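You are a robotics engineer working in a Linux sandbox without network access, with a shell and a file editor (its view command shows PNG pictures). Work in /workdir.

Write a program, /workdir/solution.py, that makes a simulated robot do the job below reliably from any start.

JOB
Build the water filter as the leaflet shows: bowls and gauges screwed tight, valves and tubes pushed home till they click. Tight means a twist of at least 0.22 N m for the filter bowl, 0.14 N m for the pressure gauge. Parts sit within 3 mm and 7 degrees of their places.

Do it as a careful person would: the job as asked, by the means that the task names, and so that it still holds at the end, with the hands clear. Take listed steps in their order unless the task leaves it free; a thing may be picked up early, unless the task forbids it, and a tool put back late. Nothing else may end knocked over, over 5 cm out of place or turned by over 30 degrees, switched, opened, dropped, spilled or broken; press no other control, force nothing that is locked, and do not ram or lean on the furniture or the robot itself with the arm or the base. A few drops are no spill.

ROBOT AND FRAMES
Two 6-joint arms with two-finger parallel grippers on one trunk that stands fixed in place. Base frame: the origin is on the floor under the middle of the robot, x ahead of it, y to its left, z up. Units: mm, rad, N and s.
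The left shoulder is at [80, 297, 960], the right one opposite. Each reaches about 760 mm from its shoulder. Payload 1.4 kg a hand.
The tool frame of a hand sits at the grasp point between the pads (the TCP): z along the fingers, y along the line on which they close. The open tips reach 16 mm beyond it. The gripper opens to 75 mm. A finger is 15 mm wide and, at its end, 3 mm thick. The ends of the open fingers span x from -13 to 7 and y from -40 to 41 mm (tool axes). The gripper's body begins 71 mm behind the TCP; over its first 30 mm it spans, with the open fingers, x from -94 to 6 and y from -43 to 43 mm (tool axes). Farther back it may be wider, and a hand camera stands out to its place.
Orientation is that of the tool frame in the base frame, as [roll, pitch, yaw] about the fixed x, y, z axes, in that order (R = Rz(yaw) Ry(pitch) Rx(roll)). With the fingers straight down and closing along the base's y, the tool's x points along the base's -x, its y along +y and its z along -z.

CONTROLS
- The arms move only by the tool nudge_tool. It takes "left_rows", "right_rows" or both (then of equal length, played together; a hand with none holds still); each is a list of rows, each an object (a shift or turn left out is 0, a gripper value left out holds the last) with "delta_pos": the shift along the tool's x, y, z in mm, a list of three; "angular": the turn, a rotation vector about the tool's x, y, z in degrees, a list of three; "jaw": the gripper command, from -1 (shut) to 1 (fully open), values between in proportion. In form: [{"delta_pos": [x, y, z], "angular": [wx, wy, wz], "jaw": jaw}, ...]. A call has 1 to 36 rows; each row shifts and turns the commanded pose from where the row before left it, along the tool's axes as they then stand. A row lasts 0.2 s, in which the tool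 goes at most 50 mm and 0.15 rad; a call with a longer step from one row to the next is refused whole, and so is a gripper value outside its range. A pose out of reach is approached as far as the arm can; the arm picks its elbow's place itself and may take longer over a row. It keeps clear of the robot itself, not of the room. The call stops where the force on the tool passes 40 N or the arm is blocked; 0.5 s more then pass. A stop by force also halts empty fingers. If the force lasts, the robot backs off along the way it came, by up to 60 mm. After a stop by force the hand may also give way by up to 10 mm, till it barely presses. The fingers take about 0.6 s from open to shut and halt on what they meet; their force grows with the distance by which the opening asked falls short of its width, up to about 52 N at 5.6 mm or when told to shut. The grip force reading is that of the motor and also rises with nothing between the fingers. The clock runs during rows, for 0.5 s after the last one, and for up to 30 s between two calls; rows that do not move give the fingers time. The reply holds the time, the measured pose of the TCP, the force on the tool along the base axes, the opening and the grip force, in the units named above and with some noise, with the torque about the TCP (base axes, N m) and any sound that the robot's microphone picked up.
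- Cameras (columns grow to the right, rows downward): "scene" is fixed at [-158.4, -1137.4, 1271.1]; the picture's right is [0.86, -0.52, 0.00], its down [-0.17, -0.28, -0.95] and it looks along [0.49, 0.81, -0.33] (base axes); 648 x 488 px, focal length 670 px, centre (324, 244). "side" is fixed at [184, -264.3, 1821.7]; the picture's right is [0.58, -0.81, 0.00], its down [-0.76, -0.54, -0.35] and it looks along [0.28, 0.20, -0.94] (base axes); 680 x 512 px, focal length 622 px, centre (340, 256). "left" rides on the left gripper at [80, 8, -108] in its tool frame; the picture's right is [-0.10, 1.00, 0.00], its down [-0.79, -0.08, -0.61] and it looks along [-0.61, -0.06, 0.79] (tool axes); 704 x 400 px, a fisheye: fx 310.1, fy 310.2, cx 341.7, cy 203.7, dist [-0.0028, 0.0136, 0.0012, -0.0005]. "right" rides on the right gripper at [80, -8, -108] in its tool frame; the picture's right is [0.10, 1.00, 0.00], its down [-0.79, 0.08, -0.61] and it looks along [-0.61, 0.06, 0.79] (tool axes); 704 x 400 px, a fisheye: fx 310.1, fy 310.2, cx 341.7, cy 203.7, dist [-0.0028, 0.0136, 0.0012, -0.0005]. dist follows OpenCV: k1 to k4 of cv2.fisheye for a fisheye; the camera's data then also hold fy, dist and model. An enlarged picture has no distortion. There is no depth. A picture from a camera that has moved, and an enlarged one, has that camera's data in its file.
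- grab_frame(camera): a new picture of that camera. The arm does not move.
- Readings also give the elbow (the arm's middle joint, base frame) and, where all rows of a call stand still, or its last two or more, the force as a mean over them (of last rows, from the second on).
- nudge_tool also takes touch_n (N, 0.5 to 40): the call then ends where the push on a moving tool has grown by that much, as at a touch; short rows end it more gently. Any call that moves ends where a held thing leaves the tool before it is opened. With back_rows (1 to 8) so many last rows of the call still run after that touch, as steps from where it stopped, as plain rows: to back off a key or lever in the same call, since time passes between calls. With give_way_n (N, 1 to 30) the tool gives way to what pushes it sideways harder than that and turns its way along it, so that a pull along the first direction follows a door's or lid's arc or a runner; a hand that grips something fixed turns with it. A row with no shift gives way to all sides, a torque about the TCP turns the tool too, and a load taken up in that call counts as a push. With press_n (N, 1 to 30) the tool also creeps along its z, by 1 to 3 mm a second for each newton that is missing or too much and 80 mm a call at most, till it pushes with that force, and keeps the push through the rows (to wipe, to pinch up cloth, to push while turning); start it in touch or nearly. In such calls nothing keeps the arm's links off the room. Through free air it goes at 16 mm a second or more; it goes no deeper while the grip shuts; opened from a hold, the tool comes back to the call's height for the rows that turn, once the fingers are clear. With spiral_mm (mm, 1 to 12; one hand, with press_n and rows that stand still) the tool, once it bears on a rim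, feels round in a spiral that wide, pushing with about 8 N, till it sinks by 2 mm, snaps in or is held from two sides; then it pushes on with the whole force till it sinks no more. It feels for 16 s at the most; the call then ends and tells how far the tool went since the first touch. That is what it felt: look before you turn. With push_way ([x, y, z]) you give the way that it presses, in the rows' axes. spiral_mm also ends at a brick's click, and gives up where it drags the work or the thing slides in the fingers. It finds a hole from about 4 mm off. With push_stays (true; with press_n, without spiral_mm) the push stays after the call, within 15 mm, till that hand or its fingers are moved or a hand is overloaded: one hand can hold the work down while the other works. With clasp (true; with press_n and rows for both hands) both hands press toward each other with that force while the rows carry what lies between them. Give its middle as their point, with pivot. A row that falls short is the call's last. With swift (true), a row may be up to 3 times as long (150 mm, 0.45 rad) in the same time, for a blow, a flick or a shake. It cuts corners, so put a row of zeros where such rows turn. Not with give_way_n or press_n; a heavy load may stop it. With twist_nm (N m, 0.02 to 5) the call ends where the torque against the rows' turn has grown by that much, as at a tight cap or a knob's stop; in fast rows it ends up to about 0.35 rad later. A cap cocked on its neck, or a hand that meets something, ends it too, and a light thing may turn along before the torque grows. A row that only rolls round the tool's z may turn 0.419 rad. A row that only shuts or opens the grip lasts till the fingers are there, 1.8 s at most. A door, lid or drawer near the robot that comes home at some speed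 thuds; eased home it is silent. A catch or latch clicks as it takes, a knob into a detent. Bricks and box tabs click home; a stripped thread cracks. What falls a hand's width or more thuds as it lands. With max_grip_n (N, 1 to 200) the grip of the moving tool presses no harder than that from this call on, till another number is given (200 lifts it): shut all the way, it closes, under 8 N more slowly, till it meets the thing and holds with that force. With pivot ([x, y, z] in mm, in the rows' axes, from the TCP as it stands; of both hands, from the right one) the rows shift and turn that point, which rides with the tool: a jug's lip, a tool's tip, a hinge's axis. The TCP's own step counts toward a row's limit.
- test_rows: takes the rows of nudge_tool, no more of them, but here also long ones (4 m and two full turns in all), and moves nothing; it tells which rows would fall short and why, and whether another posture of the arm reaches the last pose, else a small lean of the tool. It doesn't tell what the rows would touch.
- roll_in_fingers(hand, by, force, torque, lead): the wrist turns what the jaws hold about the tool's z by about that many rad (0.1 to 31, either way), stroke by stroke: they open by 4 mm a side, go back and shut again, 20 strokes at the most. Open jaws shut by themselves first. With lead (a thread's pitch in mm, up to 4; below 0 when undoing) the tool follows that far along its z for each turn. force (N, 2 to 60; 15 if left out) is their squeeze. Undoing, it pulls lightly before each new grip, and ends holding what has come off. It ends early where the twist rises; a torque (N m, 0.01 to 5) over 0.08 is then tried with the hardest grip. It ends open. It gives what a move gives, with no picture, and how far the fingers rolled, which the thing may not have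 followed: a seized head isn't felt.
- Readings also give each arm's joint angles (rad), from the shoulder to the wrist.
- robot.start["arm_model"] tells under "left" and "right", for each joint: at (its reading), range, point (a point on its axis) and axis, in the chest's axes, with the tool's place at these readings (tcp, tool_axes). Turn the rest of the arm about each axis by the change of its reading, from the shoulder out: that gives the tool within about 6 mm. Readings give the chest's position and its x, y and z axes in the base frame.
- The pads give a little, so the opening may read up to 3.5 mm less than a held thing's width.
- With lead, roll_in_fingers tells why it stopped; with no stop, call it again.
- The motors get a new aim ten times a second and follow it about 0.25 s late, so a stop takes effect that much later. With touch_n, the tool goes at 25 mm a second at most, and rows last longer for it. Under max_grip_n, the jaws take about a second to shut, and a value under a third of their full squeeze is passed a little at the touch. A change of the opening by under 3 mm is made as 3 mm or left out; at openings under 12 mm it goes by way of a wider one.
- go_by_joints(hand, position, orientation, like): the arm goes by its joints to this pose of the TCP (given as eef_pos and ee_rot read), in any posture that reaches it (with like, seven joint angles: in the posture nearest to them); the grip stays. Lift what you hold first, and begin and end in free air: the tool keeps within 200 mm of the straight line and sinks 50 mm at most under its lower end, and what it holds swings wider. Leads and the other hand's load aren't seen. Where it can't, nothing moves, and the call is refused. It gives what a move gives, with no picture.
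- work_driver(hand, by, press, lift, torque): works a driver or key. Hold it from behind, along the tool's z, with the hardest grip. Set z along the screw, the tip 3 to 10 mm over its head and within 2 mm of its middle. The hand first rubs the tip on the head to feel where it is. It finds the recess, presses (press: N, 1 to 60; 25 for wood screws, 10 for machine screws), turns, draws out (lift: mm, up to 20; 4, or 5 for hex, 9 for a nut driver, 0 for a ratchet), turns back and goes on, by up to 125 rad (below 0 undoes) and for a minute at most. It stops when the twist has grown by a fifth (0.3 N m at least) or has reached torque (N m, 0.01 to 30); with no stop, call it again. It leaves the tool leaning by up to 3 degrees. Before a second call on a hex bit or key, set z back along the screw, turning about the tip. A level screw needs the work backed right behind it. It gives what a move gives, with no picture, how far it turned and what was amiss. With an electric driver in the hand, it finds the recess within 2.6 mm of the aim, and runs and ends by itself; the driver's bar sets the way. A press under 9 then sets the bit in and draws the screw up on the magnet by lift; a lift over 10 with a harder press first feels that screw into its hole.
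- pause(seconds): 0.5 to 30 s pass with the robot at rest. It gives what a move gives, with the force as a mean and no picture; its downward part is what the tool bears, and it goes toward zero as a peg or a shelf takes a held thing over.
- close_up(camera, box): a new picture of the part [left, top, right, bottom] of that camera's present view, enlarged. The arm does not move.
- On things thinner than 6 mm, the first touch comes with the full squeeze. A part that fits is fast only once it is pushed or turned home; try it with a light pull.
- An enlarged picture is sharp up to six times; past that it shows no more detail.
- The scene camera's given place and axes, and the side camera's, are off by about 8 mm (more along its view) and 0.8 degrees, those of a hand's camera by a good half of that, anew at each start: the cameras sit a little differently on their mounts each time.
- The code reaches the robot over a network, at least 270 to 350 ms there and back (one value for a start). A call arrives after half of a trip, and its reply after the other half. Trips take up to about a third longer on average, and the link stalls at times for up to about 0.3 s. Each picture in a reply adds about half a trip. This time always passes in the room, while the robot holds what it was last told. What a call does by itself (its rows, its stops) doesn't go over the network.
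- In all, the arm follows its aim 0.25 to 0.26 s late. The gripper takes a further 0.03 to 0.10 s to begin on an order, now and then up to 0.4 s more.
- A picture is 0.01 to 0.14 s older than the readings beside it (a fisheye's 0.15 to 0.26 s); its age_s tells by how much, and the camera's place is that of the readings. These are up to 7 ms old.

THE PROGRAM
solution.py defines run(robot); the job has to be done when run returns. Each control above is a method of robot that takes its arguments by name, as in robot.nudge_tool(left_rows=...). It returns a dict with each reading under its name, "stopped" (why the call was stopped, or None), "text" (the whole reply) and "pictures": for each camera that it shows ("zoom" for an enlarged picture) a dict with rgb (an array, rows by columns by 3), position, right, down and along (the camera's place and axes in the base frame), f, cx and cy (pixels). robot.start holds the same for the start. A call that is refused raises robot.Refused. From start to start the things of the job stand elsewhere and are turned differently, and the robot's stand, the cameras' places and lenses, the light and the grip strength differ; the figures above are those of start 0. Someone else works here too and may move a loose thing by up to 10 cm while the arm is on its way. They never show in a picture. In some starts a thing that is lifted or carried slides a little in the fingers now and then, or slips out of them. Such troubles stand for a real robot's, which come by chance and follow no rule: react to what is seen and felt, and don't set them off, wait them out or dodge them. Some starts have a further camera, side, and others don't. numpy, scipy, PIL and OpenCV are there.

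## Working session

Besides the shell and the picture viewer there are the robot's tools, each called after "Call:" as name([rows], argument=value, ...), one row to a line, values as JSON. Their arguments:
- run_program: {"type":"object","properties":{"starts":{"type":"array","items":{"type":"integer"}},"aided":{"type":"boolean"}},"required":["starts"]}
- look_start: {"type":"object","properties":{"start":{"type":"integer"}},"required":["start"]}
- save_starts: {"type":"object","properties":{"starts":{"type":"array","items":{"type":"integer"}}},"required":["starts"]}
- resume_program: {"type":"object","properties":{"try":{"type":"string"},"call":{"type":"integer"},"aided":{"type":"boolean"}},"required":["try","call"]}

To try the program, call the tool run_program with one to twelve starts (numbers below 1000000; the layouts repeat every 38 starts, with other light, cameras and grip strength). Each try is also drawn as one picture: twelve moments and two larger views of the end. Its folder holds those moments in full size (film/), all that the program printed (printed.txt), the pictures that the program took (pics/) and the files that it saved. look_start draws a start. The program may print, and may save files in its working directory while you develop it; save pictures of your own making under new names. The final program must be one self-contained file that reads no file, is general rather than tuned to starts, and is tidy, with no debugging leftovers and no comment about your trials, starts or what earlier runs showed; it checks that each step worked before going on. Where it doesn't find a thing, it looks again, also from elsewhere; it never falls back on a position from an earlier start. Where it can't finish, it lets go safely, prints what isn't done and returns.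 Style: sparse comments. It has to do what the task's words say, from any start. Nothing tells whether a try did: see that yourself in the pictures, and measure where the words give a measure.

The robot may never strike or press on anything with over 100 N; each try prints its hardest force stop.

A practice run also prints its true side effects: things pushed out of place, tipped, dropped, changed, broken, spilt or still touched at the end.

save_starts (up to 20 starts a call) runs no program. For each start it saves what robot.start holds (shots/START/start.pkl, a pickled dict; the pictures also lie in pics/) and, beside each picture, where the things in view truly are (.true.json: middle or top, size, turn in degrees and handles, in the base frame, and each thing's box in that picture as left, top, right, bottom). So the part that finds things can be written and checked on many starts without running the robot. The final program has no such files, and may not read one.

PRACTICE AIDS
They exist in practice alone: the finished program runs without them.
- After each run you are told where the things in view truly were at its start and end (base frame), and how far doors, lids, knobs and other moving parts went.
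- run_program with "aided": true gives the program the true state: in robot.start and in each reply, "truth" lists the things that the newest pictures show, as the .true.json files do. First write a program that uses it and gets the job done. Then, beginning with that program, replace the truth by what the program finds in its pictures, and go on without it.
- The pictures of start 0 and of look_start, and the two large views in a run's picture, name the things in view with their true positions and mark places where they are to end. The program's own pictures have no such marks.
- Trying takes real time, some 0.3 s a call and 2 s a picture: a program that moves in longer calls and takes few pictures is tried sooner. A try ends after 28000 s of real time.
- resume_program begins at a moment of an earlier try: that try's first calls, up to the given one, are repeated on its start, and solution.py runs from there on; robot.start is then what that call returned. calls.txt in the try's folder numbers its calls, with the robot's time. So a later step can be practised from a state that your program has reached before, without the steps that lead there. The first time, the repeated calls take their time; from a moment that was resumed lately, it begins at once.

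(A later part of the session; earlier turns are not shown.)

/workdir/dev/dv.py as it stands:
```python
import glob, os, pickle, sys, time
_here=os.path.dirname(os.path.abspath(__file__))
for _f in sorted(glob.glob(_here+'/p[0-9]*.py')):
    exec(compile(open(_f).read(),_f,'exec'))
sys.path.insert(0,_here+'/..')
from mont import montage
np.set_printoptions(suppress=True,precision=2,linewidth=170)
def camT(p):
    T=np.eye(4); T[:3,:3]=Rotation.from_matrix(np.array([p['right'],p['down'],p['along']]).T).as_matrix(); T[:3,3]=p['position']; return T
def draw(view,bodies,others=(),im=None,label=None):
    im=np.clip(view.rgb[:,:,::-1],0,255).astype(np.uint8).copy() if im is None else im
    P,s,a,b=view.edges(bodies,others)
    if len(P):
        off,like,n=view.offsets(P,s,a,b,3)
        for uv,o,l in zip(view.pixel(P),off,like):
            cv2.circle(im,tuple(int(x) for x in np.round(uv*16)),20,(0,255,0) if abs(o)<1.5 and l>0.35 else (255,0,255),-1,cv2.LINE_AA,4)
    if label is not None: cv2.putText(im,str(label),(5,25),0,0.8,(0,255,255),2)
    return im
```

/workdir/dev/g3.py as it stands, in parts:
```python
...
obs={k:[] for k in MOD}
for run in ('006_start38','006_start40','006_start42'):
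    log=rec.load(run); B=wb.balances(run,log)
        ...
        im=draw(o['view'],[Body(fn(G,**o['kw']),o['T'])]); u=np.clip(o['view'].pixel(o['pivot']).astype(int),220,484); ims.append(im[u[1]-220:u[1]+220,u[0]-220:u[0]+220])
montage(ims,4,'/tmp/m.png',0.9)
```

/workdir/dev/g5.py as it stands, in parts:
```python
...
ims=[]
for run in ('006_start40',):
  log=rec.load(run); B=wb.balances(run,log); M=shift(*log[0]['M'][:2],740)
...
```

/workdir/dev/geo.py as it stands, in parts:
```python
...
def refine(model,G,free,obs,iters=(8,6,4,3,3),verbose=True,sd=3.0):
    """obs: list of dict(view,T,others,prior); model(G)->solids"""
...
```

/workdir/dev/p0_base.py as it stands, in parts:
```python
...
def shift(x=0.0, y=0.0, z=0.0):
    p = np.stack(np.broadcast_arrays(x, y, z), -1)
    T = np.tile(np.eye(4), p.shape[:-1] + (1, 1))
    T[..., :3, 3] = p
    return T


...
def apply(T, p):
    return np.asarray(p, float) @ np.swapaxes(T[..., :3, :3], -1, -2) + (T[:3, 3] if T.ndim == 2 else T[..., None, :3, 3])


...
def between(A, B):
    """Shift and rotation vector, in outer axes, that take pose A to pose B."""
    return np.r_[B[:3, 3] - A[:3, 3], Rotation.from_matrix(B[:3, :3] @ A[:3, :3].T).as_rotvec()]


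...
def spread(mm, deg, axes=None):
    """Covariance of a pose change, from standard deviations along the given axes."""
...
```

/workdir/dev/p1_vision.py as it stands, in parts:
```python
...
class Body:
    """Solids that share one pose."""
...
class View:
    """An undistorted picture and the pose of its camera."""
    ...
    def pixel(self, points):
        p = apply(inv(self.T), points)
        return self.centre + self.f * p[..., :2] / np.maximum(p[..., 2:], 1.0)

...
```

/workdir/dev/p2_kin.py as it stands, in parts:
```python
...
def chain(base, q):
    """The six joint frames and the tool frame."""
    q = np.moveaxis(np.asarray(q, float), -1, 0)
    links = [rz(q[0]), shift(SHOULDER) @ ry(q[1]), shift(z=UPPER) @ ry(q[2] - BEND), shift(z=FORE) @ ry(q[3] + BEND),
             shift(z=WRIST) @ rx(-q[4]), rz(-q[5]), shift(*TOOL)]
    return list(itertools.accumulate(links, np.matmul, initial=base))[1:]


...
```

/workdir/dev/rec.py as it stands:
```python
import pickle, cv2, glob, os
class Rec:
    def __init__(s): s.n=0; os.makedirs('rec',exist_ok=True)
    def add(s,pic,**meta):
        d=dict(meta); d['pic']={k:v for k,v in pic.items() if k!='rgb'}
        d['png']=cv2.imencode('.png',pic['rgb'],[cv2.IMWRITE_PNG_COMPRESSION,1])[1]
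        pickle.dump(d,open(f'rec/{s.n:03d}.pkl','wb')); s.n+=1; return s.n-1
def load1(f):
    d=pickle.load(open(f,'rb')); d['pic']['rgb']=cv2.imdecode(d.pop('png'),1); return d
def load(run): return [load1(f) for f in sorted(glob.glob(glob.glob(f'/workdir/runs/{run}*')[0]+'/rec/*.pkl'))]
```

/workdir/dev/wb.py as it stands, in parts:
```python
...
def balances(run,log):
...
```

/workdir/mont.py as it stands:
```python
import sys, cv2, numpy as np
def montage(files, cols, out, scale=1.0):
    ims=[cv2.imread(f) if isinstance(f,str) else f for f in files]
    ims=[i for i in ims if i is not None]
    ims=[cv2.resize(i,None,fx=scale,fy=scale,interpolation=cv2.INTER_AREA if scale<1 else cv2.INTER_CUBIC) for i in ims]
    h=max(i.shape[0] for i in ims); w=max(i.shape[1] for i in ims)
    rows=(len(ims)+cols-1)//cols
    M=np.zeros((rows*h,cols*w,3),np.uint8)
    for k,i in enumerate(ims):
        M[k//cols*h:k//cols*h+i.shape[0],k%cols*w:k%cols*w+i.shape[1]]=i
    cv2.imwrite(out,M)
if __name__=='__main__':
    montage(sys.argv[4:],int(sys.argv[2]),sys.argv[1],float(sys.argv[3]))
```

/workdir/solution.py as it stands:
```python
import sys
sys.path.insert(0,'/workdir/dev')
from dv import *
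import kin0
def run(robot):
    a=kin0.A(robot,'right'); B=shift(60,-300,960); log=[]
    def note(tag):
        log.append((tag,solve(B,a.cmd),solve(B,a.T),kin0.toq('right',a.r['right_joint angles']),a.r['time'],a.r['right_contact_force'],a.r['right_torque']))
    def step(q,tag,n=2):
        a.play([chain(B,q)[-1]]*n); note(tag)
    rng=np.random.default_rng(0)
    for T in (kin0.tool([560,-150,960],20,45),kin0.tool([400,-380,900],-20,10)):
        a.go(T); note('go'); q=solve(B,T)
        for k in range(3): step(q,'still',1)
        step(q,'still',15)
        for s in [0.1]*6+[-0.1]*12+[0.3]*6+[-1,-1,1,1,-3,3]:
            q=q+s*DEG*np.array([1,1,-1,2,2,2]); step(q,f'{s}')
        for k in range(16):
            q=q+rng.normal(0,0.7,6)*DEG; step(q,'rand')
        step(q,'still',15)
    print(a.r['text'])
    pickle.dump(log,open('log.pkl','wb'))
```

```bash
cd /workdir; sed -i 's/\[-1,-1,1,1,-3,3\]/[-1,-1,1,1,-2,2]/' solution.py; cat runs/007_start38/calls.txt | head -8 | cut -c1-300
```

```text
1 4.5 s nudge_tool
2 5.6 s nudge_tool
3 6.7 s nudge_tool
4 7.8 s nudge_tool
5 11.6 s nudge_tool
6 12.9 s nudge_tool
7 14.2 s nudge_tool
8 15.5 s nudge_tool
```

Call:
run_program(starts=[38])

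```text
start 38: the program ran to its end; ended at 148 s after 104 calls; force stops 0; side effects: none; picture: runs/008_start38/film.png
truly, at the start (base frame, mm): bowl gasket middle [415.0, 73.0, 755.0], turned -90.0 degrees; sediment cartridge middle [530.0, 405.0, 782.0], turned 81.0 degrees; bowl gasket middle [415.0, -15.0, 755.0], turned -90.0 degrees; carbon cartridge middle [364.0, 328.0, 782.0], turned 160.0 degrees; bowl gasket middle [415.0, -103.0, 755.0], turned -90.0 degrees; polishing cartridge middle [474.0, 238.0, 782.0], turned -152.0 degrees; filter bowl middle [761.0, -331.0, 767.0], turned 51.0 degrees; filter bowl middle [372.0, -457.0, 767.0], turned 25.0 degrees; filter bowl middle [429.0, -338.0, 767.0], turned -175.0 degrees; pressure gauge middle [401.0, 182.0, 757.0], turned 7.0 degrees; inlet valve middle [576.0, 281.0, 751.0], turned -152.0 degrees; inlet tube middle [492.0, -380.0, 781.0], turned -90.0 degrees; pressure gauge middle [632.0, 356.0, 757.0], turned 103.0 degrees; outlet valve middle [481.0, -471.0, 751.0], turned 135.0 degrees; outlet tube middle [548.0, -380.0, 781.0], turned -90.0 degrees
truly, at the end (base frame, mm): bowl gasket middle [415.0, 73.0, 755.0], turned -90.0 degrees; sediment cartridge middle [530.0, 405.0, 782.0], turned 81.0 degrees; bowl gasket middle [415.0, -15.0, 755.0], turned -90.0 degrees; carbon cartridge middle [364.0, 328.0, 782.0], turned 160.0 degrees; bowl gasket middle [415.0, -103.0, 755.0], turned -90.0 degrees; polishing cartridge middle [474.0, 238.0, 782.0], turned -152.0 degrees; filter bowl middle [761.0, -331.0, 767.0], turned 51.0 degrees; filter bowl middle [372.0, -457.0, 767.0], turned 25.0 degrees; filter bowl middle [429.0, -338.0, 767.0], turned -175.0 degrees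; pressure gauge middle [401.0, 182.0, 757.0], turned 7.0 degrees; inlet valve middle [576.0, 281.0, 751.0], turned -152.0 degrees; inlet tube middle [492.0, -380.0, 781.0], turned -90.0 degrees; pressure gauge middle [632.0, 356.0, 757.0], turned 103.0 degrees; outlet valve middle [481.0, -471.0, 751.0], turned 135.0 degrees; outlet tube middle [548.0, -380.0, 781.0], turned -90.0 degrees
time: 148.0
left_eef_pos: [310.2, 247.6, 1011.5]
left_ee_rot: [3.138, 0.009, 3.133]
left_contact_force: [0.0, 0.1, 0.0]
left_mean force: [-0.12, -0.18, -0.04]
left_torque: [0.0, 0.02, -0.01]
left_finger_gap: 75.0
left_grasp_force: 0.1
left_joint angles: [0.182, 0.101, 0.0, 1.592, 1.44, 1.576, 0.173]
left_elbow: [106.0, 292.0, 1223.0]
right_eef_pos: [414.2, -388.7, 894.7]
right_ee_rot: [3.131, 0.195, 2.845]
right_contact_force: [-3.1, 0.1, 0.5]
right_mean force: [-2.89, 0.75, 0.37]
right_torque: [0.03, 0.0, 0.08]
right_finger_gap: 75.0
right_grasp_force: 0.0
right_joint angles: [-0.251, 0.38, 0.0, 1.695, 0.871, 1.569, 0.044]
right_elbow: [174.0, -328.8, 1204.9]
right joints allow a turn about the tool's z of: [2.094, -2.094]
chest position: [-0.1, 0.1, 960.2]
chest axes: [[1.0, 0.0, 0.0], [0.0, 1.0, 0.0], [0.0, 0.0, 1.0]]
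```

```bash
cd /workdir/dev; python3 -c "
from dv import *
L=pickle.load(open('../runs/008_start38/log.pkl','rb'))
pc=None
for i,(tag,c,m,j,t,F,Tq) in enumerate(L):
    if i<52 or tag in('go','still'): print(tag.ljust(5),'step',((c-pc)/DEG if pc is not None else 0*c),'cmd-meas',(c-j)/DEG,F)
    pc=c
print(np.std([(m-j)/DEG for tag,c,m,j,*_ in L],0))
"
```

```text
go    step [0. 0. 0. 0. 0. 0.] cmd-meas [-0.17  0.04 -0.01 -0.23  0.4  -0.41] [0.2, -0.4, 3.0]
still step [ 0. -0.  0. -0. -0. -0.] cmd-meas [-0.17  0.04 -0.01 -0.23  0.4  -0.41] [0.9, 1.4, 2.0]
still step [0. 0. 0. 0. 0. 0.] cmd-meas [-0.17  0.04 -0.01 -0.23  0.4  -0.41] [0.7, 0.1, 2.1]
still step [0. 0. 0. 0. 0. 0.] cmd-meas [-0.17  0.04 -0.01 -0.23  0.4  -0.41] [1.3, 0.0, 1.3]
still step [0. 0. 0. 0. 0. 0.] cmd-meas [-0.17  0.04 -0.13 -0.23  0.4  -0.41] [-0.4, 0.3, 0.8]
0.1   step [ 0.1  0.1 -0.1  0.2  0.2  0.2] cmd-meas [-0.24  0.03  0.17 -0.03  0.6  -0.09] [-4.9, -1.7, -1.8]
0.1   step [ 0.1  0.1 -0.1  0.2  0.2  0.2] cmd-meas [-0.03  0.24 -0.21  0.17  0.4  -0.01] [4.3, 0.8, 2.2]
0.1   step [ 0.1  0.1 -0.1  0.2  0.2  0.2] cmd-meas [-0.04  0.23 -0.31  0.37  0.49  0.19] [-4.4, -2.0, -2.0]
0.1   step [ 0.1  0.1 -0.1  0.2  0.2  0.2] cmd-meas [-0.23  0.21 -0.01  0.45  0.69  0.39] [-6.8, -2.1, -2.2]
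0.1   step [ 0.1  0.1 -0.1  0.2  0.2  0.2] cmd-meas [ 0.04  0.43 -0.34  0.65  0.2   0.59] [-0.4, -0.3, 1.5]
0.1   step [ 0.1  0.1 -0.1  0.2  0.2  0.2] cmd-meas [-0.03  0.24 -0.21  0.57  0.4   0.68] [-3.7, -0.2, -0.5]
-0.1  step [-0.1 -0.1  0.1 -0.2 -0.2 -0.2] cmd-meas [ 0.04  0.14 -0.11  0.37  0.2   0.48] [2.1, 0.2, 0.4]
-0.1  step [-0.1 -0.1  0.1 -0.2 -0.2 -0.2] cmd-meas [-0.06  0.04 -0.01  0.17  0.11  0.28] [-4.3, -1.0, -1.1]
-0.1  step [-0.1 -0.1  0.1 -0.2 -0.2 -0.2] cmd-meas [-0.04 -0.06  0.2  -0.03 -0.2   0.08] [1.5, 0.7, 1.4]
-0.1  step [-0.1 -0.1  0.1 -0.2 -0.2 -0.2] cmd-meas [-0.03 -0.16  0.3  -0.23 -0.29 -0.12] [-0.4, -0.5, -0.4]
-0.1  step [-0.1 -0.1  0.1 -0.2 -0.2 -0.2] cmd-meas [ 0.04 -0.15  0.   -0.32 -0.49 -0.32] [4.1, 1.7, 0.8]
-0.1  step [-0.1 -0.1  0.1 -0.2 -0.2 -0.2] cmd-meas [-0.17 -0.19 -0.24 -0.12 -0.11 -0.52] [6.8, 1.8, 0.2]
-0.1  step [-0.1 -0.1  0.1 -0.2 -0.2 -0.2] cmd-meas [-0.16 -0.06 -0.32 -0.15 -0.2  -0.49] [2.5, 1.7, -2.3]
-0.1  step [-0.1 -0.1  0.1 -0.2 -0.2 -0.2] cmd-meas [-0.14 -0.16  0.07 -0.35 -0.28 -0.58] [6.7, 2.1, 0.4]
-0.1  step [-0.1 -0.1  0.1 -0.2 -0.2 -0.2] cmd-meas [-0.18 -0.26  0.4  -0.55 -0.31 -0.72] [-4.6, 0.2, -1.6]
-0.1  step [-0.1 -0.1  0.1 -0.2 -0.2 -0.2] cmd-meas [-0.06 -0.36  0.5  -0.75 -0.4  -0.92] [-1.7, -0.9, -1.6]
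-0.1  step [-0.1 -0.1  0.1 -0.2 -0.2 -0.2] cmd-meas [-0.16 -0.29  0.08 -0.43 -0.08 -0.49] [7.3, 1.6, 1.8]
-0.1  step [-0.1 -0.1  0.1 -0.2 -0.2 -0.2] cmd-meas [-0.08 -0.27 -0.04 -0.52 -0.28 -0.69] [7.1, 2.1, 1.1]
0.3   step [ 0.3  0.3 -0.3  0.6  0.6  0.6] cmd-meas [-0.07  0.03 -0.34  0.08  0.2  -0.09] [1.9, 0.7, -1.4]
0.3   step [ 0.3  0.3 -0.3  0.6  0.6  0.6] cmd-meas [ 0.12  0.15 -0.13  0.68  0.29  0.39] [-6.1, -3.2, -0.3]
0.3   step [ 0.3  0.3 -0.3  0.6  0.6  0.6] cmd-meas [ 0.13  0.34 -0.31  0.77  0.49  0.48] [-5.7, -1.2, -0.8]
0.3   step [ 0.3  0.3 -0.3  0.6  0.6  0.6] cmd-meas [ 0.03  0.53 -0.61  1.08  0.57  0.39] [-3.2, -1.0, 1.4]
0.3   step [ 0.3  0.3 -0.3  0.6  0.6  0.6] cmd-meas [ 0.04  0.65 -0.51  0.76  0.48  0.47] [1.9, -0.6, 1.6]
0.3   step [ 0.3  0.3 -0.3  0.6  0.6  0.6] cmd-meas [ 0.17  0.61 -0.64  0.73  0.4   0.67] [-6.9, -2.2, -2.0]
-1    step [-1. -1.  1. -2. -2. -2.] cmd-meas [ 0.03 -0.05 -0.04 -0.52 -0.23 -0.7 ] [7.7, 2.1, 1.6]
-1    step [-1. -1.  1. -2. -2. -2.] cmd-meas [ 0.12 -0.19  0.1  -0.86 -0.68 -0.58] [5.4, 1.5, -0.9]
1     step [ 1.  1. -1.  2.  2.  2.] cmd-meas [ 0.03  0.53 -0.44  0.68  0.52  0.51] [-4.5, -1.8, -1.4]
1     step [ 1.  1. -1.  2.  2.  2.] cmd-meas [0.17 0.44 0.05 0.28 0.4  0.62] [-6.8, -2.3, -1.2]
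-2    step [-2. -2.  2. -4. -4. -4.] cmd-meas [ 0.23  0.33 -0.53 -0.63 -0.68 -0.69] [6.5, 1.4, 0.9]
2     step [ 2.  2. -2.  4.  4.  4.] cmd-meas [ 0.17  0.95 -1.04  0.85  0.62  0.79] [-5.8, -1.5, -1.8]
rand  step [ 0.09 -0.09  0.45  0.07 -0.37  0.25] cmd-meas [ 0.03  0.63 -0.65  0.81  0.13  0.47] [-2.2, -0.9, 1.0]
rand  step [ 0.91  0.66 -0.49 -0.89 -0.44  0.03] cmd-meas [ 0.14  0.61 -0.74 -0.08 -0.19  0.38] [-5.7, -2.8, -0.8]
rand  step [-1.63 -0.15 -0.87 -0.51 -0.38 -0.22] cmd-meas [ 0.    0.28 -0.35 -0.48 -0.4   0.16] [-6.3, -2.3, -1.1]
rand  step [ 0.29  0.73 -0.09  0.96 -0.47  0.25] cmd-meas [ 0.    0.5  -0.33  0.48 -0.46  0.41] [-1.8, -0.8, 1.5]
rand  step [ 0.63  0.07 -0.52 -0.65 -0.32  0.15] cmd-meas [ 0.06  0.45 -0.74 -0.16 -0.27  0.56] [-3.5, -1.5, -1.2]
rand  step [-0.71 -0.15 -0.11  0.38  0.15  0.25] cmd-meas [-0.07  0.19  0.13  0.21 -0.23  0.52] [-7.3, -2.0, -1.3]
rand  step [-0.46 -0.09  0.55  1.05 -0.88  1.06] cmd-meas [-0.13  0.1   0.16  0.74 -0.54  0.55] [-1.1, 0.8, 0.7]
rand  step [ 0.94  0.55  0.19 -0.22  1.02  1.37] cmd-meas [0.01 0.18 0.46 0.24 0.31 0.72] [-0.9, -0.4, 1.5]
rand  step [ 1.26  0.92  0.25 -0.85 -0.    0.46] cmd-meas [-0.04  0.19  0.6  -0.61  0.31  0.38] [-1.5, -0.2, 1.6]
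rand  step [-0.9   0.28  0.3   0.49 -0.83 -0.46] cmd-meas [-0.03  0.47 -0.08 -0.12 -0.23 -0.08] [-7.5, -1.4, -1.0]
rand  step [-0.31 -0.82  1.22 -0.35  0.23 -0.18] cmd-meas [-0.11  0.05 -0.35 -0.24 -0.   -0.15] [6.9, 2.3, 0.3]
rand  step [ 1.11  0.92  0.44 -1.54  0.04  0.48] cmd-meas [-0.03  0.17 -0.14 -0.58  0.03  0.21] [2.3, 0.8, 1.6]
rand  step [ 0.7  -0.43  1.28 -0.92 -0.46  0.65] cmd-meas [-0.01 -0.26  0.28 -0.53 -0.2   0.58] [0.1, -0.3, -0.4]
rand  step [ 0.03  1.4   0.13 -0.44 -0.26 -0.76] cmd-meas [ 0.02  0.22  0.07 -0.34 -0.18 -0.07] [-0.1, 0.7, 2.0]
rand  step [-0.89  0.44  0.41  0.91 -0.53  1.18] cmd-meas [ 0.04  0.38 -0.5   0.74 -0.42  0.71] [0.8, 0.5, 2.6]
rand  step [-0.2   1.1  -0.3  -0.51  0.17  0.72] cmd-meas [-0.1   0.28 -0.29  0.34 -0.02  0.75] [-4.6, -1.0, 0.1]
still step [0. 0. 0. 0. 0. 0.] cmd-meas [-0.1   0.28 -0.29  0.34 -0.02  0.75] [-2.9, -0.5, 0.6]
go    step [-31.63 -12.83  11.12  29.18  -2.99 -16.82] cmd-meas [ 0.01 -0.06 -0.57  0.98 -0.2  -0.61] [5.0, -1.4, -1.3]
still step [-0. -0.  0. -0.  0.  0.] cmd-meas [ 0.01 -0.06 -0.57  0.98 -0.2  -0.61] [5.0, -1.3, -1.0]
still step [0. 0. 0. 0. 0. 0.] cmd-meas [ 0.01 -0.06 -0.57  0.98 -0.2  -0.61] [4.4, -0.8, -1.7]
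still step [0. 0. 0. 0. 0. 0.] cmd-meas [ 0.01  0.05 -0.57  0.98 -0.2  -0.61] [3.4, -1.3, -0.7]
still step [0. 0. 0. 0. 0. 0.] cmd-meas [ 0.01  0.05 -0.57  0.98 -0.2  -0.61] [2.9, -0.4, -0.3]
still step [0. 0. 0. 0. 0. 0.] cmd-meas [ 0.1   0.16  0.14  0.05 -0.55 -0.66] [-3.1, 0.1, 0.5]
[0.04 0.05 0.07 0.07 0.06 0.05]
```

```bash
cd /workdir/dev; cat > v1.py <<'EOF'
from dv import *
import rec, wb
ims=[]
for run in ('006_start38','006_start40','006_start42'):
    log=rec.load(run); B=wb.balances(run,log)
    for i,e in enumerate(log):
        if 'valve' in e['tag']:
            v=View(e['pic'],wb.cams[run,i],B[e['hand']]); u=np.clip(v.pixel(np.array(e['thing']['centre'],float)).astype(int),170,534)
            im=np.clip(v.rgb[:,:,::-1]*1.3,0,255).astype(np.uint8)[u[1]-170:u[1]+170,u[0]-170:u[0]+170].copy()
            cv2.putText(im,f'{run[-2:]}-{i}',(5,25),0,0.8,(0,255,255),2); ims.append(im)
montage(ims,6,'/tmp/m.png',0.8)
EOF
python3 v1.py
```

```text
(no output)
```

View /tmp/m.png

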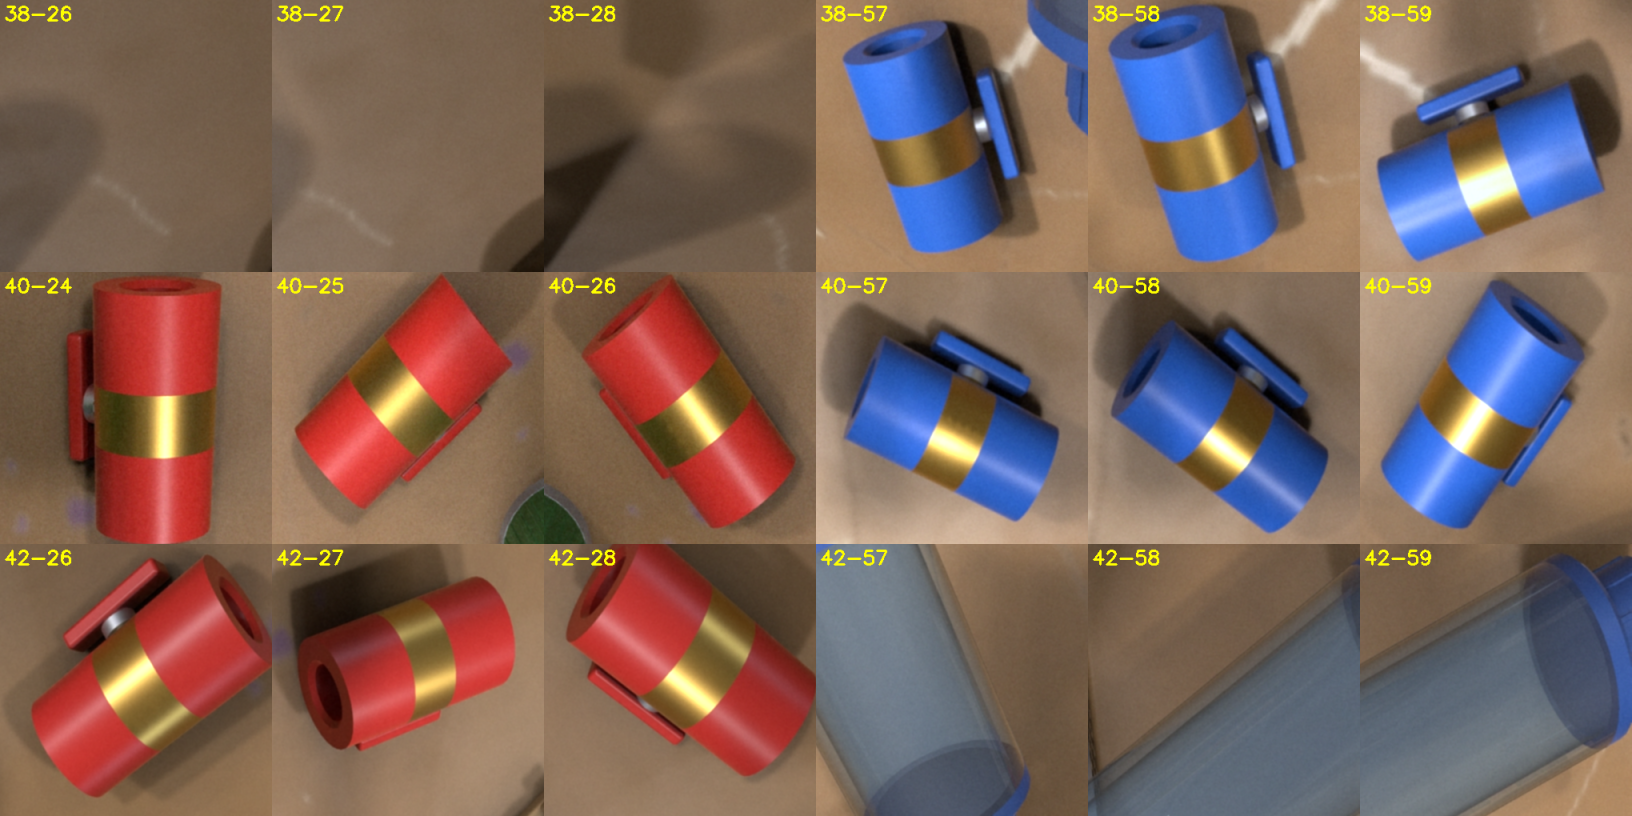

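```bash
cd /workdir/dev; cat > v2.py <<'EOF'
from geo import *
import rec, wb
def valve(g,paint):
    g=type('G',(),g); return [Rod(g.r,0,g.b0,paint),Rod(g.r,g.b0,g.b1,'brass'),Rod(g.r,g.b1,48,paint),box((g.x0,g.x1),(-g.w,g.w),(g.l0,g.l1),paint)]
G=dict(r=13,b0=18.3,b1=29.7,x0=-20.5,x1=-17,w=3.4,l0=10,l1=38)
PT={'inlet':'red','outlet':'azure'}; obs=[]
for run in ('006_start38','006_start40','006_start42'):
    log=rec.load(run); B=wb.balances(run,log)
    for i,e in enumerate(log):
        if 'valve' not in e['tag']: continue
        t=e['thing']; kw=dict(paint=PT[t['name'].split()[0]]); v=View(e['pic'],wb.cams[run,i],B[e['hand']]); S=valve(G,**kw); c=np.array(t['centre'])
        Ts=[shift(c[0],c[1],753)@rz((t['yaw']+90)*DEG)@ry(90*DEG)@rz(r*DEG)@shift(z=-24) for r in (118,-118)]
        Fs=[v.fit([Body(S,T)],[],c,spread(6,[3,3,5])) for T in Ts]; k=int(np.argmax([F.share for F in Fs])); F=Fs[k]; T=F.change@Ts[k]
        if F.share>0.4:
            o=dict(view=v,T=T,others=[],prior=spread(1,0.5),kw=kw,pivot=c); obs.append(o)
            print(run[-2:],i,t['name'],k,[round(F.share,2) for F in Fs],apply(T,[0,0,24])-c,T[:3,0],t['size'],t['tilt'],end=' ')
            refine(valve,G,['b0','b1','l0','l1'],[dict(o)],iters=(25,20,15,10,8,6,4,3),verbose=False)
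G=refine(valve,G,list(G),obs,iters=(20,15,10,8,6,4,4,3,3,3),verbose=False)
ims=[]
for o in obs:
    im=draw(o['view'],[Body(valve(G,**o['kw']),o['T'])]); u=np.clip(o['view'].pixel(o['pivot']).astype(int),180,524); ims.append(im[u[1]-180:u[1]+180,u[0]-180:u[0]+180])
montage(ims,4,'/tmp/m.png',0.9)
EOF
python3 v2.py
```

```text
38 57 outlet valve 1 [np.float64(0.63), np.float64(0.7)] [ 3.16 -4.64  3.53] [-0.63  0.62  0.47] [26.0, 34.0, 48.0] 90 {'b0': (18.12, 0.08), 'b1': (30.1, 0.1), 'l0': (10.0, 3.0), 'l1': (38.0, 3.0)}
38 58 outlet valve 0 [np.float64(0.78), np.float64(0.72)] [ 2.59 -5.13  1.82] [ 0.61 -0.61  0.51] [26.0, 34.0, 48.0] 90 {'b0': (18.2, 0.08), 'b1': (30.22, 0.1), 'l0': (10.15, 0.13), 'l1': (34.92, 0.16)}
38 59 outlet valve 0 [np.float64(0.65), np.float64(0.64)] [ 2.27 -9.45 -1.23] [ 0.62 -0.63  0.47] [26.0, 34.0, 48.0] 90 {'b0': (17.48, 0.08), 'b1': (29.65, 0.07), 'l0': (9.98, 0.11), 'l1': (34.96, 0.14)}
40 24 inlet valve 0 [np.float64(0.8), np.float64(0.6)] [-3.75  0.8   2.29] [-0.83  0.13  0.54] [26.0, 34.0, 48.0] 90 {'b0': (17.86, 0.07), 'b1': (29.88, 0.06), 'l0': (10.25, 0.09), 'l1': (35.82, 0.11)}
40 25 inlet valve 0 [np.float64(0.85), np.float64(0.62)] [-3.76  1.64  2.57] [-0.83  0.15  0.53] [26.0, 34.0, 48.0] 90 {'b0': (18.09, 0.06), 'b1': (30.13, 0.07), 'l0': (10.15, 0.17), 'l1': (35.71, 0.21)}
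40 26 inlet valve 0 [np.float64(0.83), np.float64(0.62)] [-2.87  1.22  1.91] [-0.85  0.12  0.51] [26.0, 34.0, 48.0] 90 {'b0': (17.76, 0.08), 'b1': (29.82, 0.07), 'l0': (10.2, 0.14), 'l1': (35.73, 0.17)}
40 57 outlet valve 0 [np.float64(0.66), np.float64(0.58)] [-4.28 -4.22 -0.14] [-0.83 -0.29  0.48] [26.0, 34.0, 48.0] 90 {'b0': (18.39, 0.07), 'b1': (30.61, 0.09), 'l0': (10.38, 0.13), 'l1': (35.96, 0.13)}
40 58 outlet valve 0 [np.float64(0.66), np.float64(0.61)] [-3.75 -4.55  0.22] [-0.83 -0.28  0.48] [26.0, 34.0, 48.0] 90 {'b0': (18.3, 0.08), 'b1': (30.5, 0.1), 'l0': (10.74, 0.13), 'l1': (36.11, 0.16)}
40 59 outlet valve 0 [np.float64(0.73), np.float64(0.56)] [-1.88 -3.75 -0.07] [-0.82 -0.25  0.51] [26.0, 34.0, 48.0] 90 {'b0': (18.33, 0.08), 'b1': (30.45, 0.1), 'l0': (10.81, 0.16), 'l1': (36.26, 0.16)}
42 26 inlet valve 0 [np.float64(0.77), np.float64(0.68)] [-1.7   2.98  1.88] [0.35 0.76 0.54] [26.0, 34.0, 48.0] 90 {'b0': (17.85, 0.08), 'b1': (29.88, 0.07), 'l0': (10.58, 0.11), 'l1': (35.91, 0.11)}
42 27 inlet valve 0 [np.float64(0.86), np.float64(0.68)] [1.38 4.58 1.05] [0.35 0.79 0.5 ] [26.0, 34.0, 48.0] 90 {'b0': (17.92, 0.12), 'b1': (29.95, 0.1), 'l0': (10.45, 0.22), 'l1': (35.96, 0.26)}
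42 28 inlet valve 0 [np.float64(0.83), np.float64(0.67)] [0.81 6.02 1.82] [0.35 0.79 0.51] [26.0, 34.0, 48.0] 90 {'b0': (17.88, 0.08), 'b1': (29.91, 0.07), 'l0': (10.44, 0.11), 'l1': (35.95, 0.14)}
{'r': (12.92, 0.01), 'b0': (18.01, 0.02), 'b1': (29.99, 0.02), 'x0': (-20.18, 0.04), 'x1': (-17.04, 0.05), 'w': (3.39, 0.08), 'l0': (10.31, 0.04), 'l1': (35.67, 0.05)}
```

View /tmp/m.png

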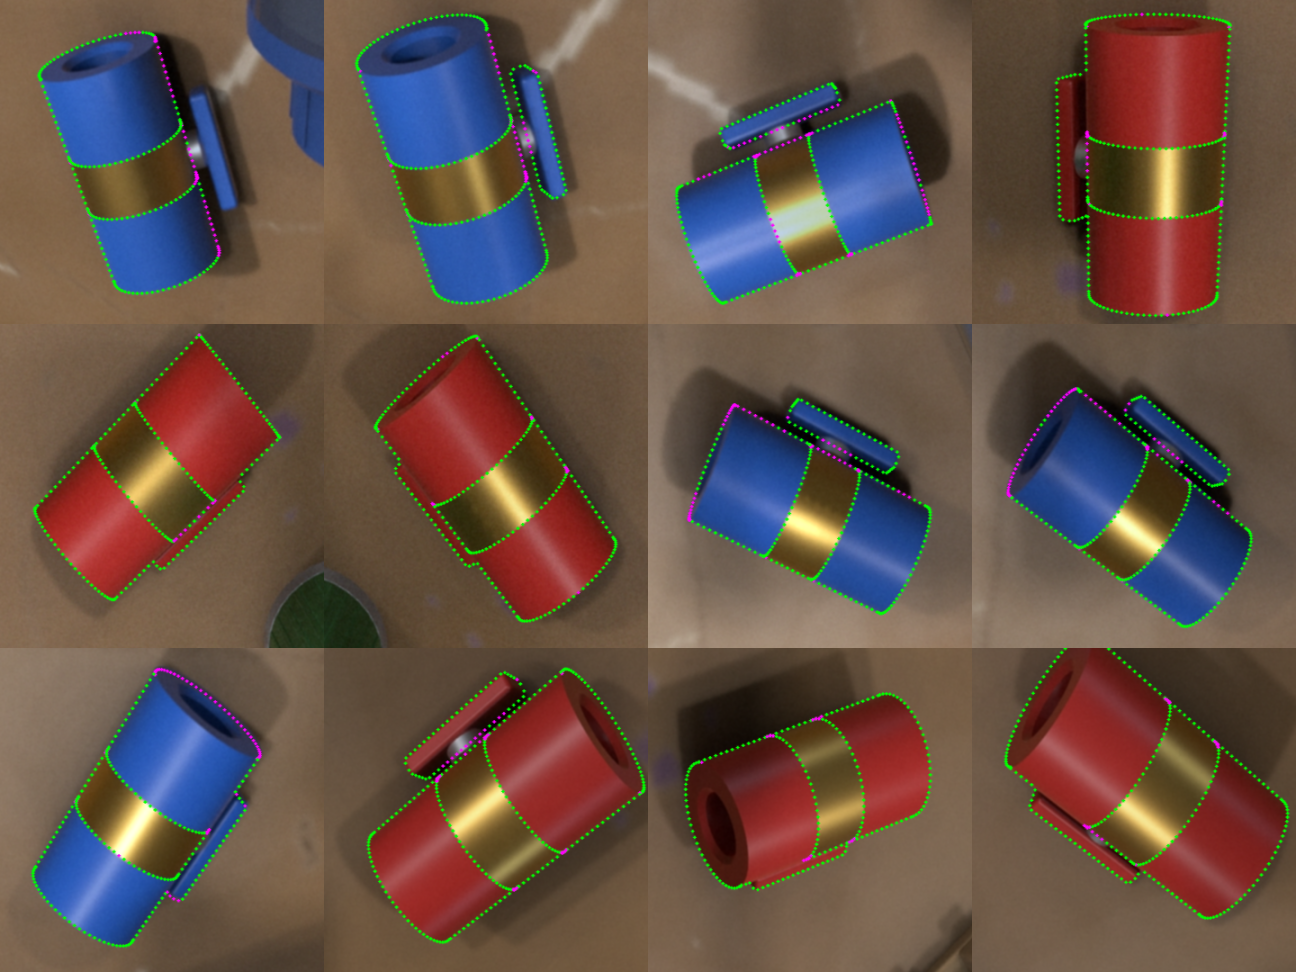

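```bash
cd /workdir; ls pics | head -30; for d in runs/00[2-5]*; do echo $d; ls $d $d/pics 2>/dev/null| tr '\n' ' ' | cut -c1-600; echo; done
```

```text
runs/002_start0
runs/002_start0: calls.txt film.png pics printed.txt solution.py  runs/002_start0/pics: 001_zoom.png 002_zoom.png 003_zoom.png 004_zoom.png 005_zoom.png 007_zoom.png 

runs/003_start0
runs/003_start0: calls.txt film.png printed.txt solution.py 

runs/004_start0
runs/004_start0: calls.txt film.png log.pkl printed.txt solution.py 

runs/005_start0
runs/005_start0: calls.txt film.png printed.txt solution.py 
```

```bash
cd /workdir; python3 mont.py /tmp/m.png 3 0.6 runs/002_start0/pics/*.png
```

```text
(no output)
```

View /tmp/m.png

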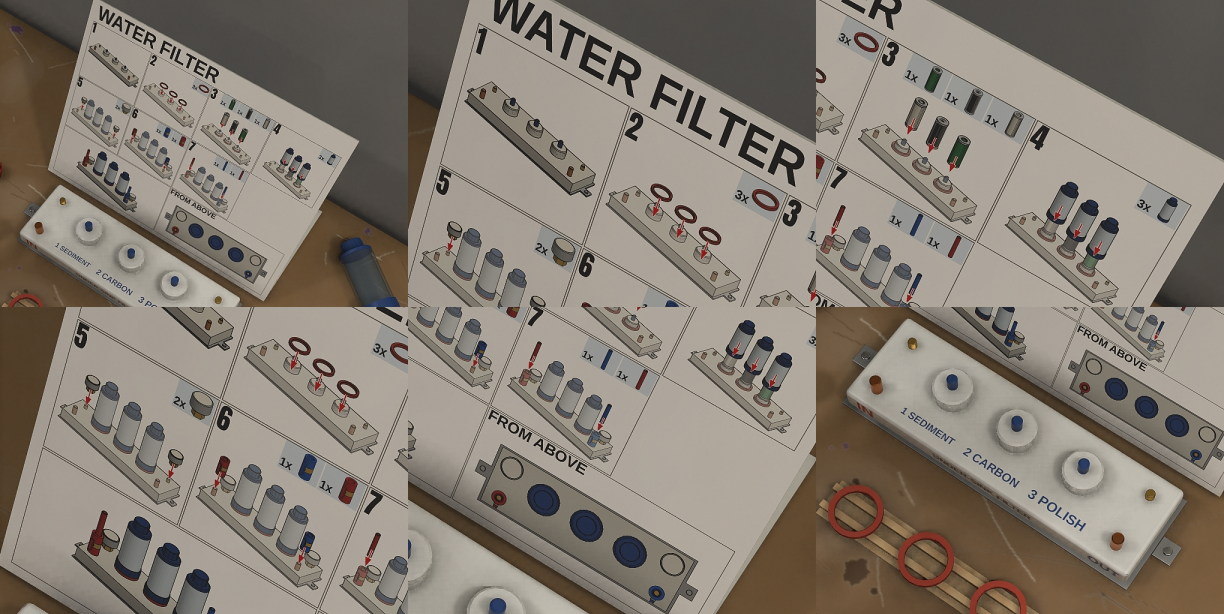

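```bash
cd /workdir/dev; python3 -c "
from dv import *
L=pickle.load(open('../runs/008_start38/log.pkl','rb'))
B=shift(60,-300,960); pc=None; out=[]
for i,(tag,c,m,j,t,F,Tq) in enumerate(L):
    C=chain(B,c)[-1]; e=between(chain(B,m)[-1],C)
    if i<52 or tag in('go','still'): out.append(f'{tag:5} {np.round(C[:3,3]-pc,1) if pc is not None else 0} e {e[:3].round(1)} {(e[3:]/DEG).round(1)}'.ljust(75))
    pc=C[:3,3]
for a,b in zip(out[:29],out[29:]): print(a,b)
import rec
log=rec.load('006_start40'); ims=[e['pic']['rgb'][:,:,::-1] for e in log if e['tag']=='survey']; print([(e['pic']['f'],e['pic']['cx'],e['pic']['cy']) for e in log if e['tag']=='survey'][:1])
montage(ims,2,'/tmp/m.png',0.8)
import json
for s in range(12):
    for f in glob.glob(f'../shots/{s}/pics/*.true.json'):
        d=json.load(open(f)); d=d if isinstance(d,list) else d.get('things',d)
        l=[t for t in d if 'leaflet' in t['name']]
        if l: print(s,l[0]); break
p=pickle.load(open('../shots/0/start.pkl','rb'))['pictures']['left']; print({k:v for k,v in p.items() if k!='rgb'})
"
```

```text
go    0 e [1.  0.5 0.2] [ 0.5 -0.  -0.1]                                    -1    [  6.9 -11.9   6.5] e [2.  0.4 2.2] [ 0.5 -0.5 -0.7]                 
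still [-0.  0. -0.] e [1.  0.5 0.3] [ 0.5 -0.  -0.1]                        -1    [  6.4 -12.1   6.8] e [2.6 0.9 3.1] [ 0.2 -0.9 -0.7]                 
still [0. 0. 0.] e [1.1 0.5 0.4] [ 0.6 -0.1 -0.1]                           1     [-6.4 12.1 -6.8] e [-0.7  1.6 -2.9] [-0.3  0.6  0.7]                 
still [0. 0. 0.] e [1.1 0.5 0.5] [ 0.6 -0.1 -0.1]                           1     [-6.9 11.9 -6.5] e [-1.5  1.6 -4.3] [-0.3  0.5  0.7]                 
still [0. 0. 0.] e [1.2 0.5 0.9] [ 0.6 -0.1 -0.1]                           -2    [ 13.4 -24.   13.2] e [4.4 1.7 1.7] [ 0.2 -0.7 -0.8]                 
0.1   [-0.7  1.2 -0.7] e [-0.5 -0.4 -1.3] [0.4 0.2 0.1]                     2     [-13.4  24.  -13.2] e [ 0.6  2.4 -3.1] [-0.3  0.6  1.2]              
0.1   [-0.7  1.2 -0.7] e [ 0.4  0.7 -0.3] [0.3 0.2 0.3]                     rand  [-1.9 -1.1 -2.4] e [-0.4  0.5 -3.3] [-0.4  0.6  0.4]                 
0.1   [-0.7  1.2 -0.7] e [-0.2  0.3 -0.9] [0.1 0.3 0.4]                     rand  [ 2.7  8.2 -0.6] e [ 3.   1.2 -0.4] [-0.4 -0.3  0.3]                 
0.1   [-0.7  1.2 -0.7] e [-1.2 -0.8 -3.1] [-0.   0.7  0.6]                  rand  [ 10.2 -13.4   8.3] e [3.4 0.1 1. ] [-0.2 -0.6 -0.1]                 
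0.1   [-0.7  1.2 -0.7] e [-1.2  0.3 -3.2] [-0.4  0.6  0.6]                  rand  [-3.3  0.2 -8.1] e [ 0.7 -1.4 -2.8] [-0.7  0.4  0.1]                 
0.1   [-0.7  1.2 -0.7] e [-1.2  0.2 -2.2] [-0.3  0.6  0.8]                  rand  [2.9 5.9 4.4] e [3.5 0.3 0.8] [-0.5 -0.6  0.1]                       
-0.1  [ 0.7 -1.2  0.7] e [-0.9  0.1 -1.8] [-0.3  0.4  0.5]                  rand  [ 1.1 -6.2  1.2] e [-0.3 -2.  -3.4] [-0.6  0.4  0.1]                 
-0.1  [ 0.7 -1.2  0.7] e [-0.4 -0.8 -0.9] [-0.2  0.2  0.2]                  rand  [-3.5 -8.9 -5.3] e [-2.3 -3.6 -3.5] [-1.   0.7 -0. ]                 
-0.1  [ 0.7 -1.2  0.7] e [-0.1 -1.  -0.3] [-0.2  0.  -0.1]                  rand  [-3.1 10.  -5.4] e [-2.5 -0.3 -5. ] [-0.5  0.6  0.7]                 
-0.1  [ 0.7 -1.2  0.7] e [ 0.5 -1.6  0.1] [-0.1 -0.2 -0.3]                  rand  [-1.9 11.1 -7.8] e [-0.3  0.4 -4.2] [-0.1  0.1  0.5]                 
-0.1  [ 0.7 -1.2  0.7] e [ 1.8 -0.1  2.8] [ 0.  -0.7 -0.6]                  rand  [  0.1 -10.8  -5.5] e [ 1.  -0.3 -2.9] [-0.2  0.1 -0.2]              
-0.1  [ 0.7 -1.2  0.7] e [ 2.1 -0.4  3.2] [ 0.4 -0.4 -0.5]                  rand  [-3.1 -3.  -0. ] e [ 2.9 -0.5  2.7] [ 0.3 -0.5 -0.3]                 
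-0.1  [ 0.7 -1.2  0.7] e [ 2.4 -0.5  3. ] [ 0.4 -0.4 -0.5]                  rand  [-0.  10.3 -7.6] e [2.8 0.5 0.3] [ 0.  -0.6  0.2]                    
-0.1  [ 0.7 -1.2  0.7] e [ 1.6 -1.   1.9] [ 0.3 -0.4 -0.7]                  rand  [-3.5  3.6 -2.4] e [ 1.2 -1.1  1.2] [-0.4 -0.7  0.3]                 
-0.1  [ 0.6 -1.2  0.7] e [ 1.  -1.4  1.2] [ 0.4 -0.4 -0.9]                  rand  [ -0.2   0.1 -12.1] e [ 1.   0.2 -1.4] [-0.  -0.1 -0.1]              
-0.1  [ 0.6 -1.2  0.7] e [ 0.9 -0.9  1.6] [ 0.5 -0.4 -1. ]                  rand  [ -2.1 -11.7  -8.1] e [ 0.2 -1.6 -1.4] [-0.8  0.3  0.4]              
-0.1  [ 0.6 -1.2  0.7] e [ 1.8 -1.   3.2] [ 0.5 -0.5 -0.6]                  rand  [ 2.8 -1.  -6.6] e [ 0.9 -1.4 -1.4] [-0.5  0.1  0.4]                 
-0.1  [ 0.6 -1.2  0.7] e [ 2.5 -0.6  3.6] [ 0.5 -0.7 -0.9]                  still [0. 0. 0.] e [ 0.8 -1.3 -1.3] [-0.5  0.1  0.4]                       
0.3   [-1.9  3.6 -2. ] e [0.9 0.6 1.9] [ 0.3 -0.2  0. ]                     go    [-149.1 -237.3    5.8] e [-1.4  0.1  2.3] [ 0.1  0.5 -0.6]           
0.3   [-2.   3.6 -2. ] e [-1.8  0.8 -2.1] [-0.2  0.6  0.6]                  still [-0.  0. -0.] e [-1.3  0.1  2.2] [ 0.1  0.5 -0.6]                    
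0.3   [-2.   3.6 -2. ] e [-1.7  2.3 -2.7] [-0.2  0.8  0.9]                  still [0. 0. 0.] e [-1.3  0.1  2.2] [ 0.1  0.5 -0.6]                       
0.3   [-2.   3.6 -2. ] e [-1.6  1.2 -3.8] [-0.2  1.   0.7]                  still [0. 0. 0.] e [-1.3  0.1  2.2] [ 0.1  0.5 -0.6]                       
0.3   [-2.1  3.6 -1.9] e [-1.   1.7 -3.3] [-0.2  0.8  0.8]                  still [0. 0. 0.] e [-1.2  0.2  2. ] [ 0.1  0.5 -0.6]                       
0.3   [-2.1  3.5 -1.9] e [-0.5  1.6 -3.2] [-0.4  0.7  0.8]                  still [0. 0. 0.] e [-1.2  0.  -1.3] [-0.3  0.4 -0.6]                       
[(350.7, 351.1, 522.7)]
{'position': array([ 228. ,  259.9, 1090.1]), 'right': array([0.11, 0.99, 0.  ]), 'down': array([ 0.78, -0.09,  0.62]), 'along': array([ 0.61, -0.06, -0.79]), 'f': 310.1, 'cx': 341.7, 'cy': 203.7, 'fy': 310.2, 'dist': array([-0.  ,  0.01,  0.  , -0.  ]), 'model': 'fisheye', 'age_s': 0.188}
```

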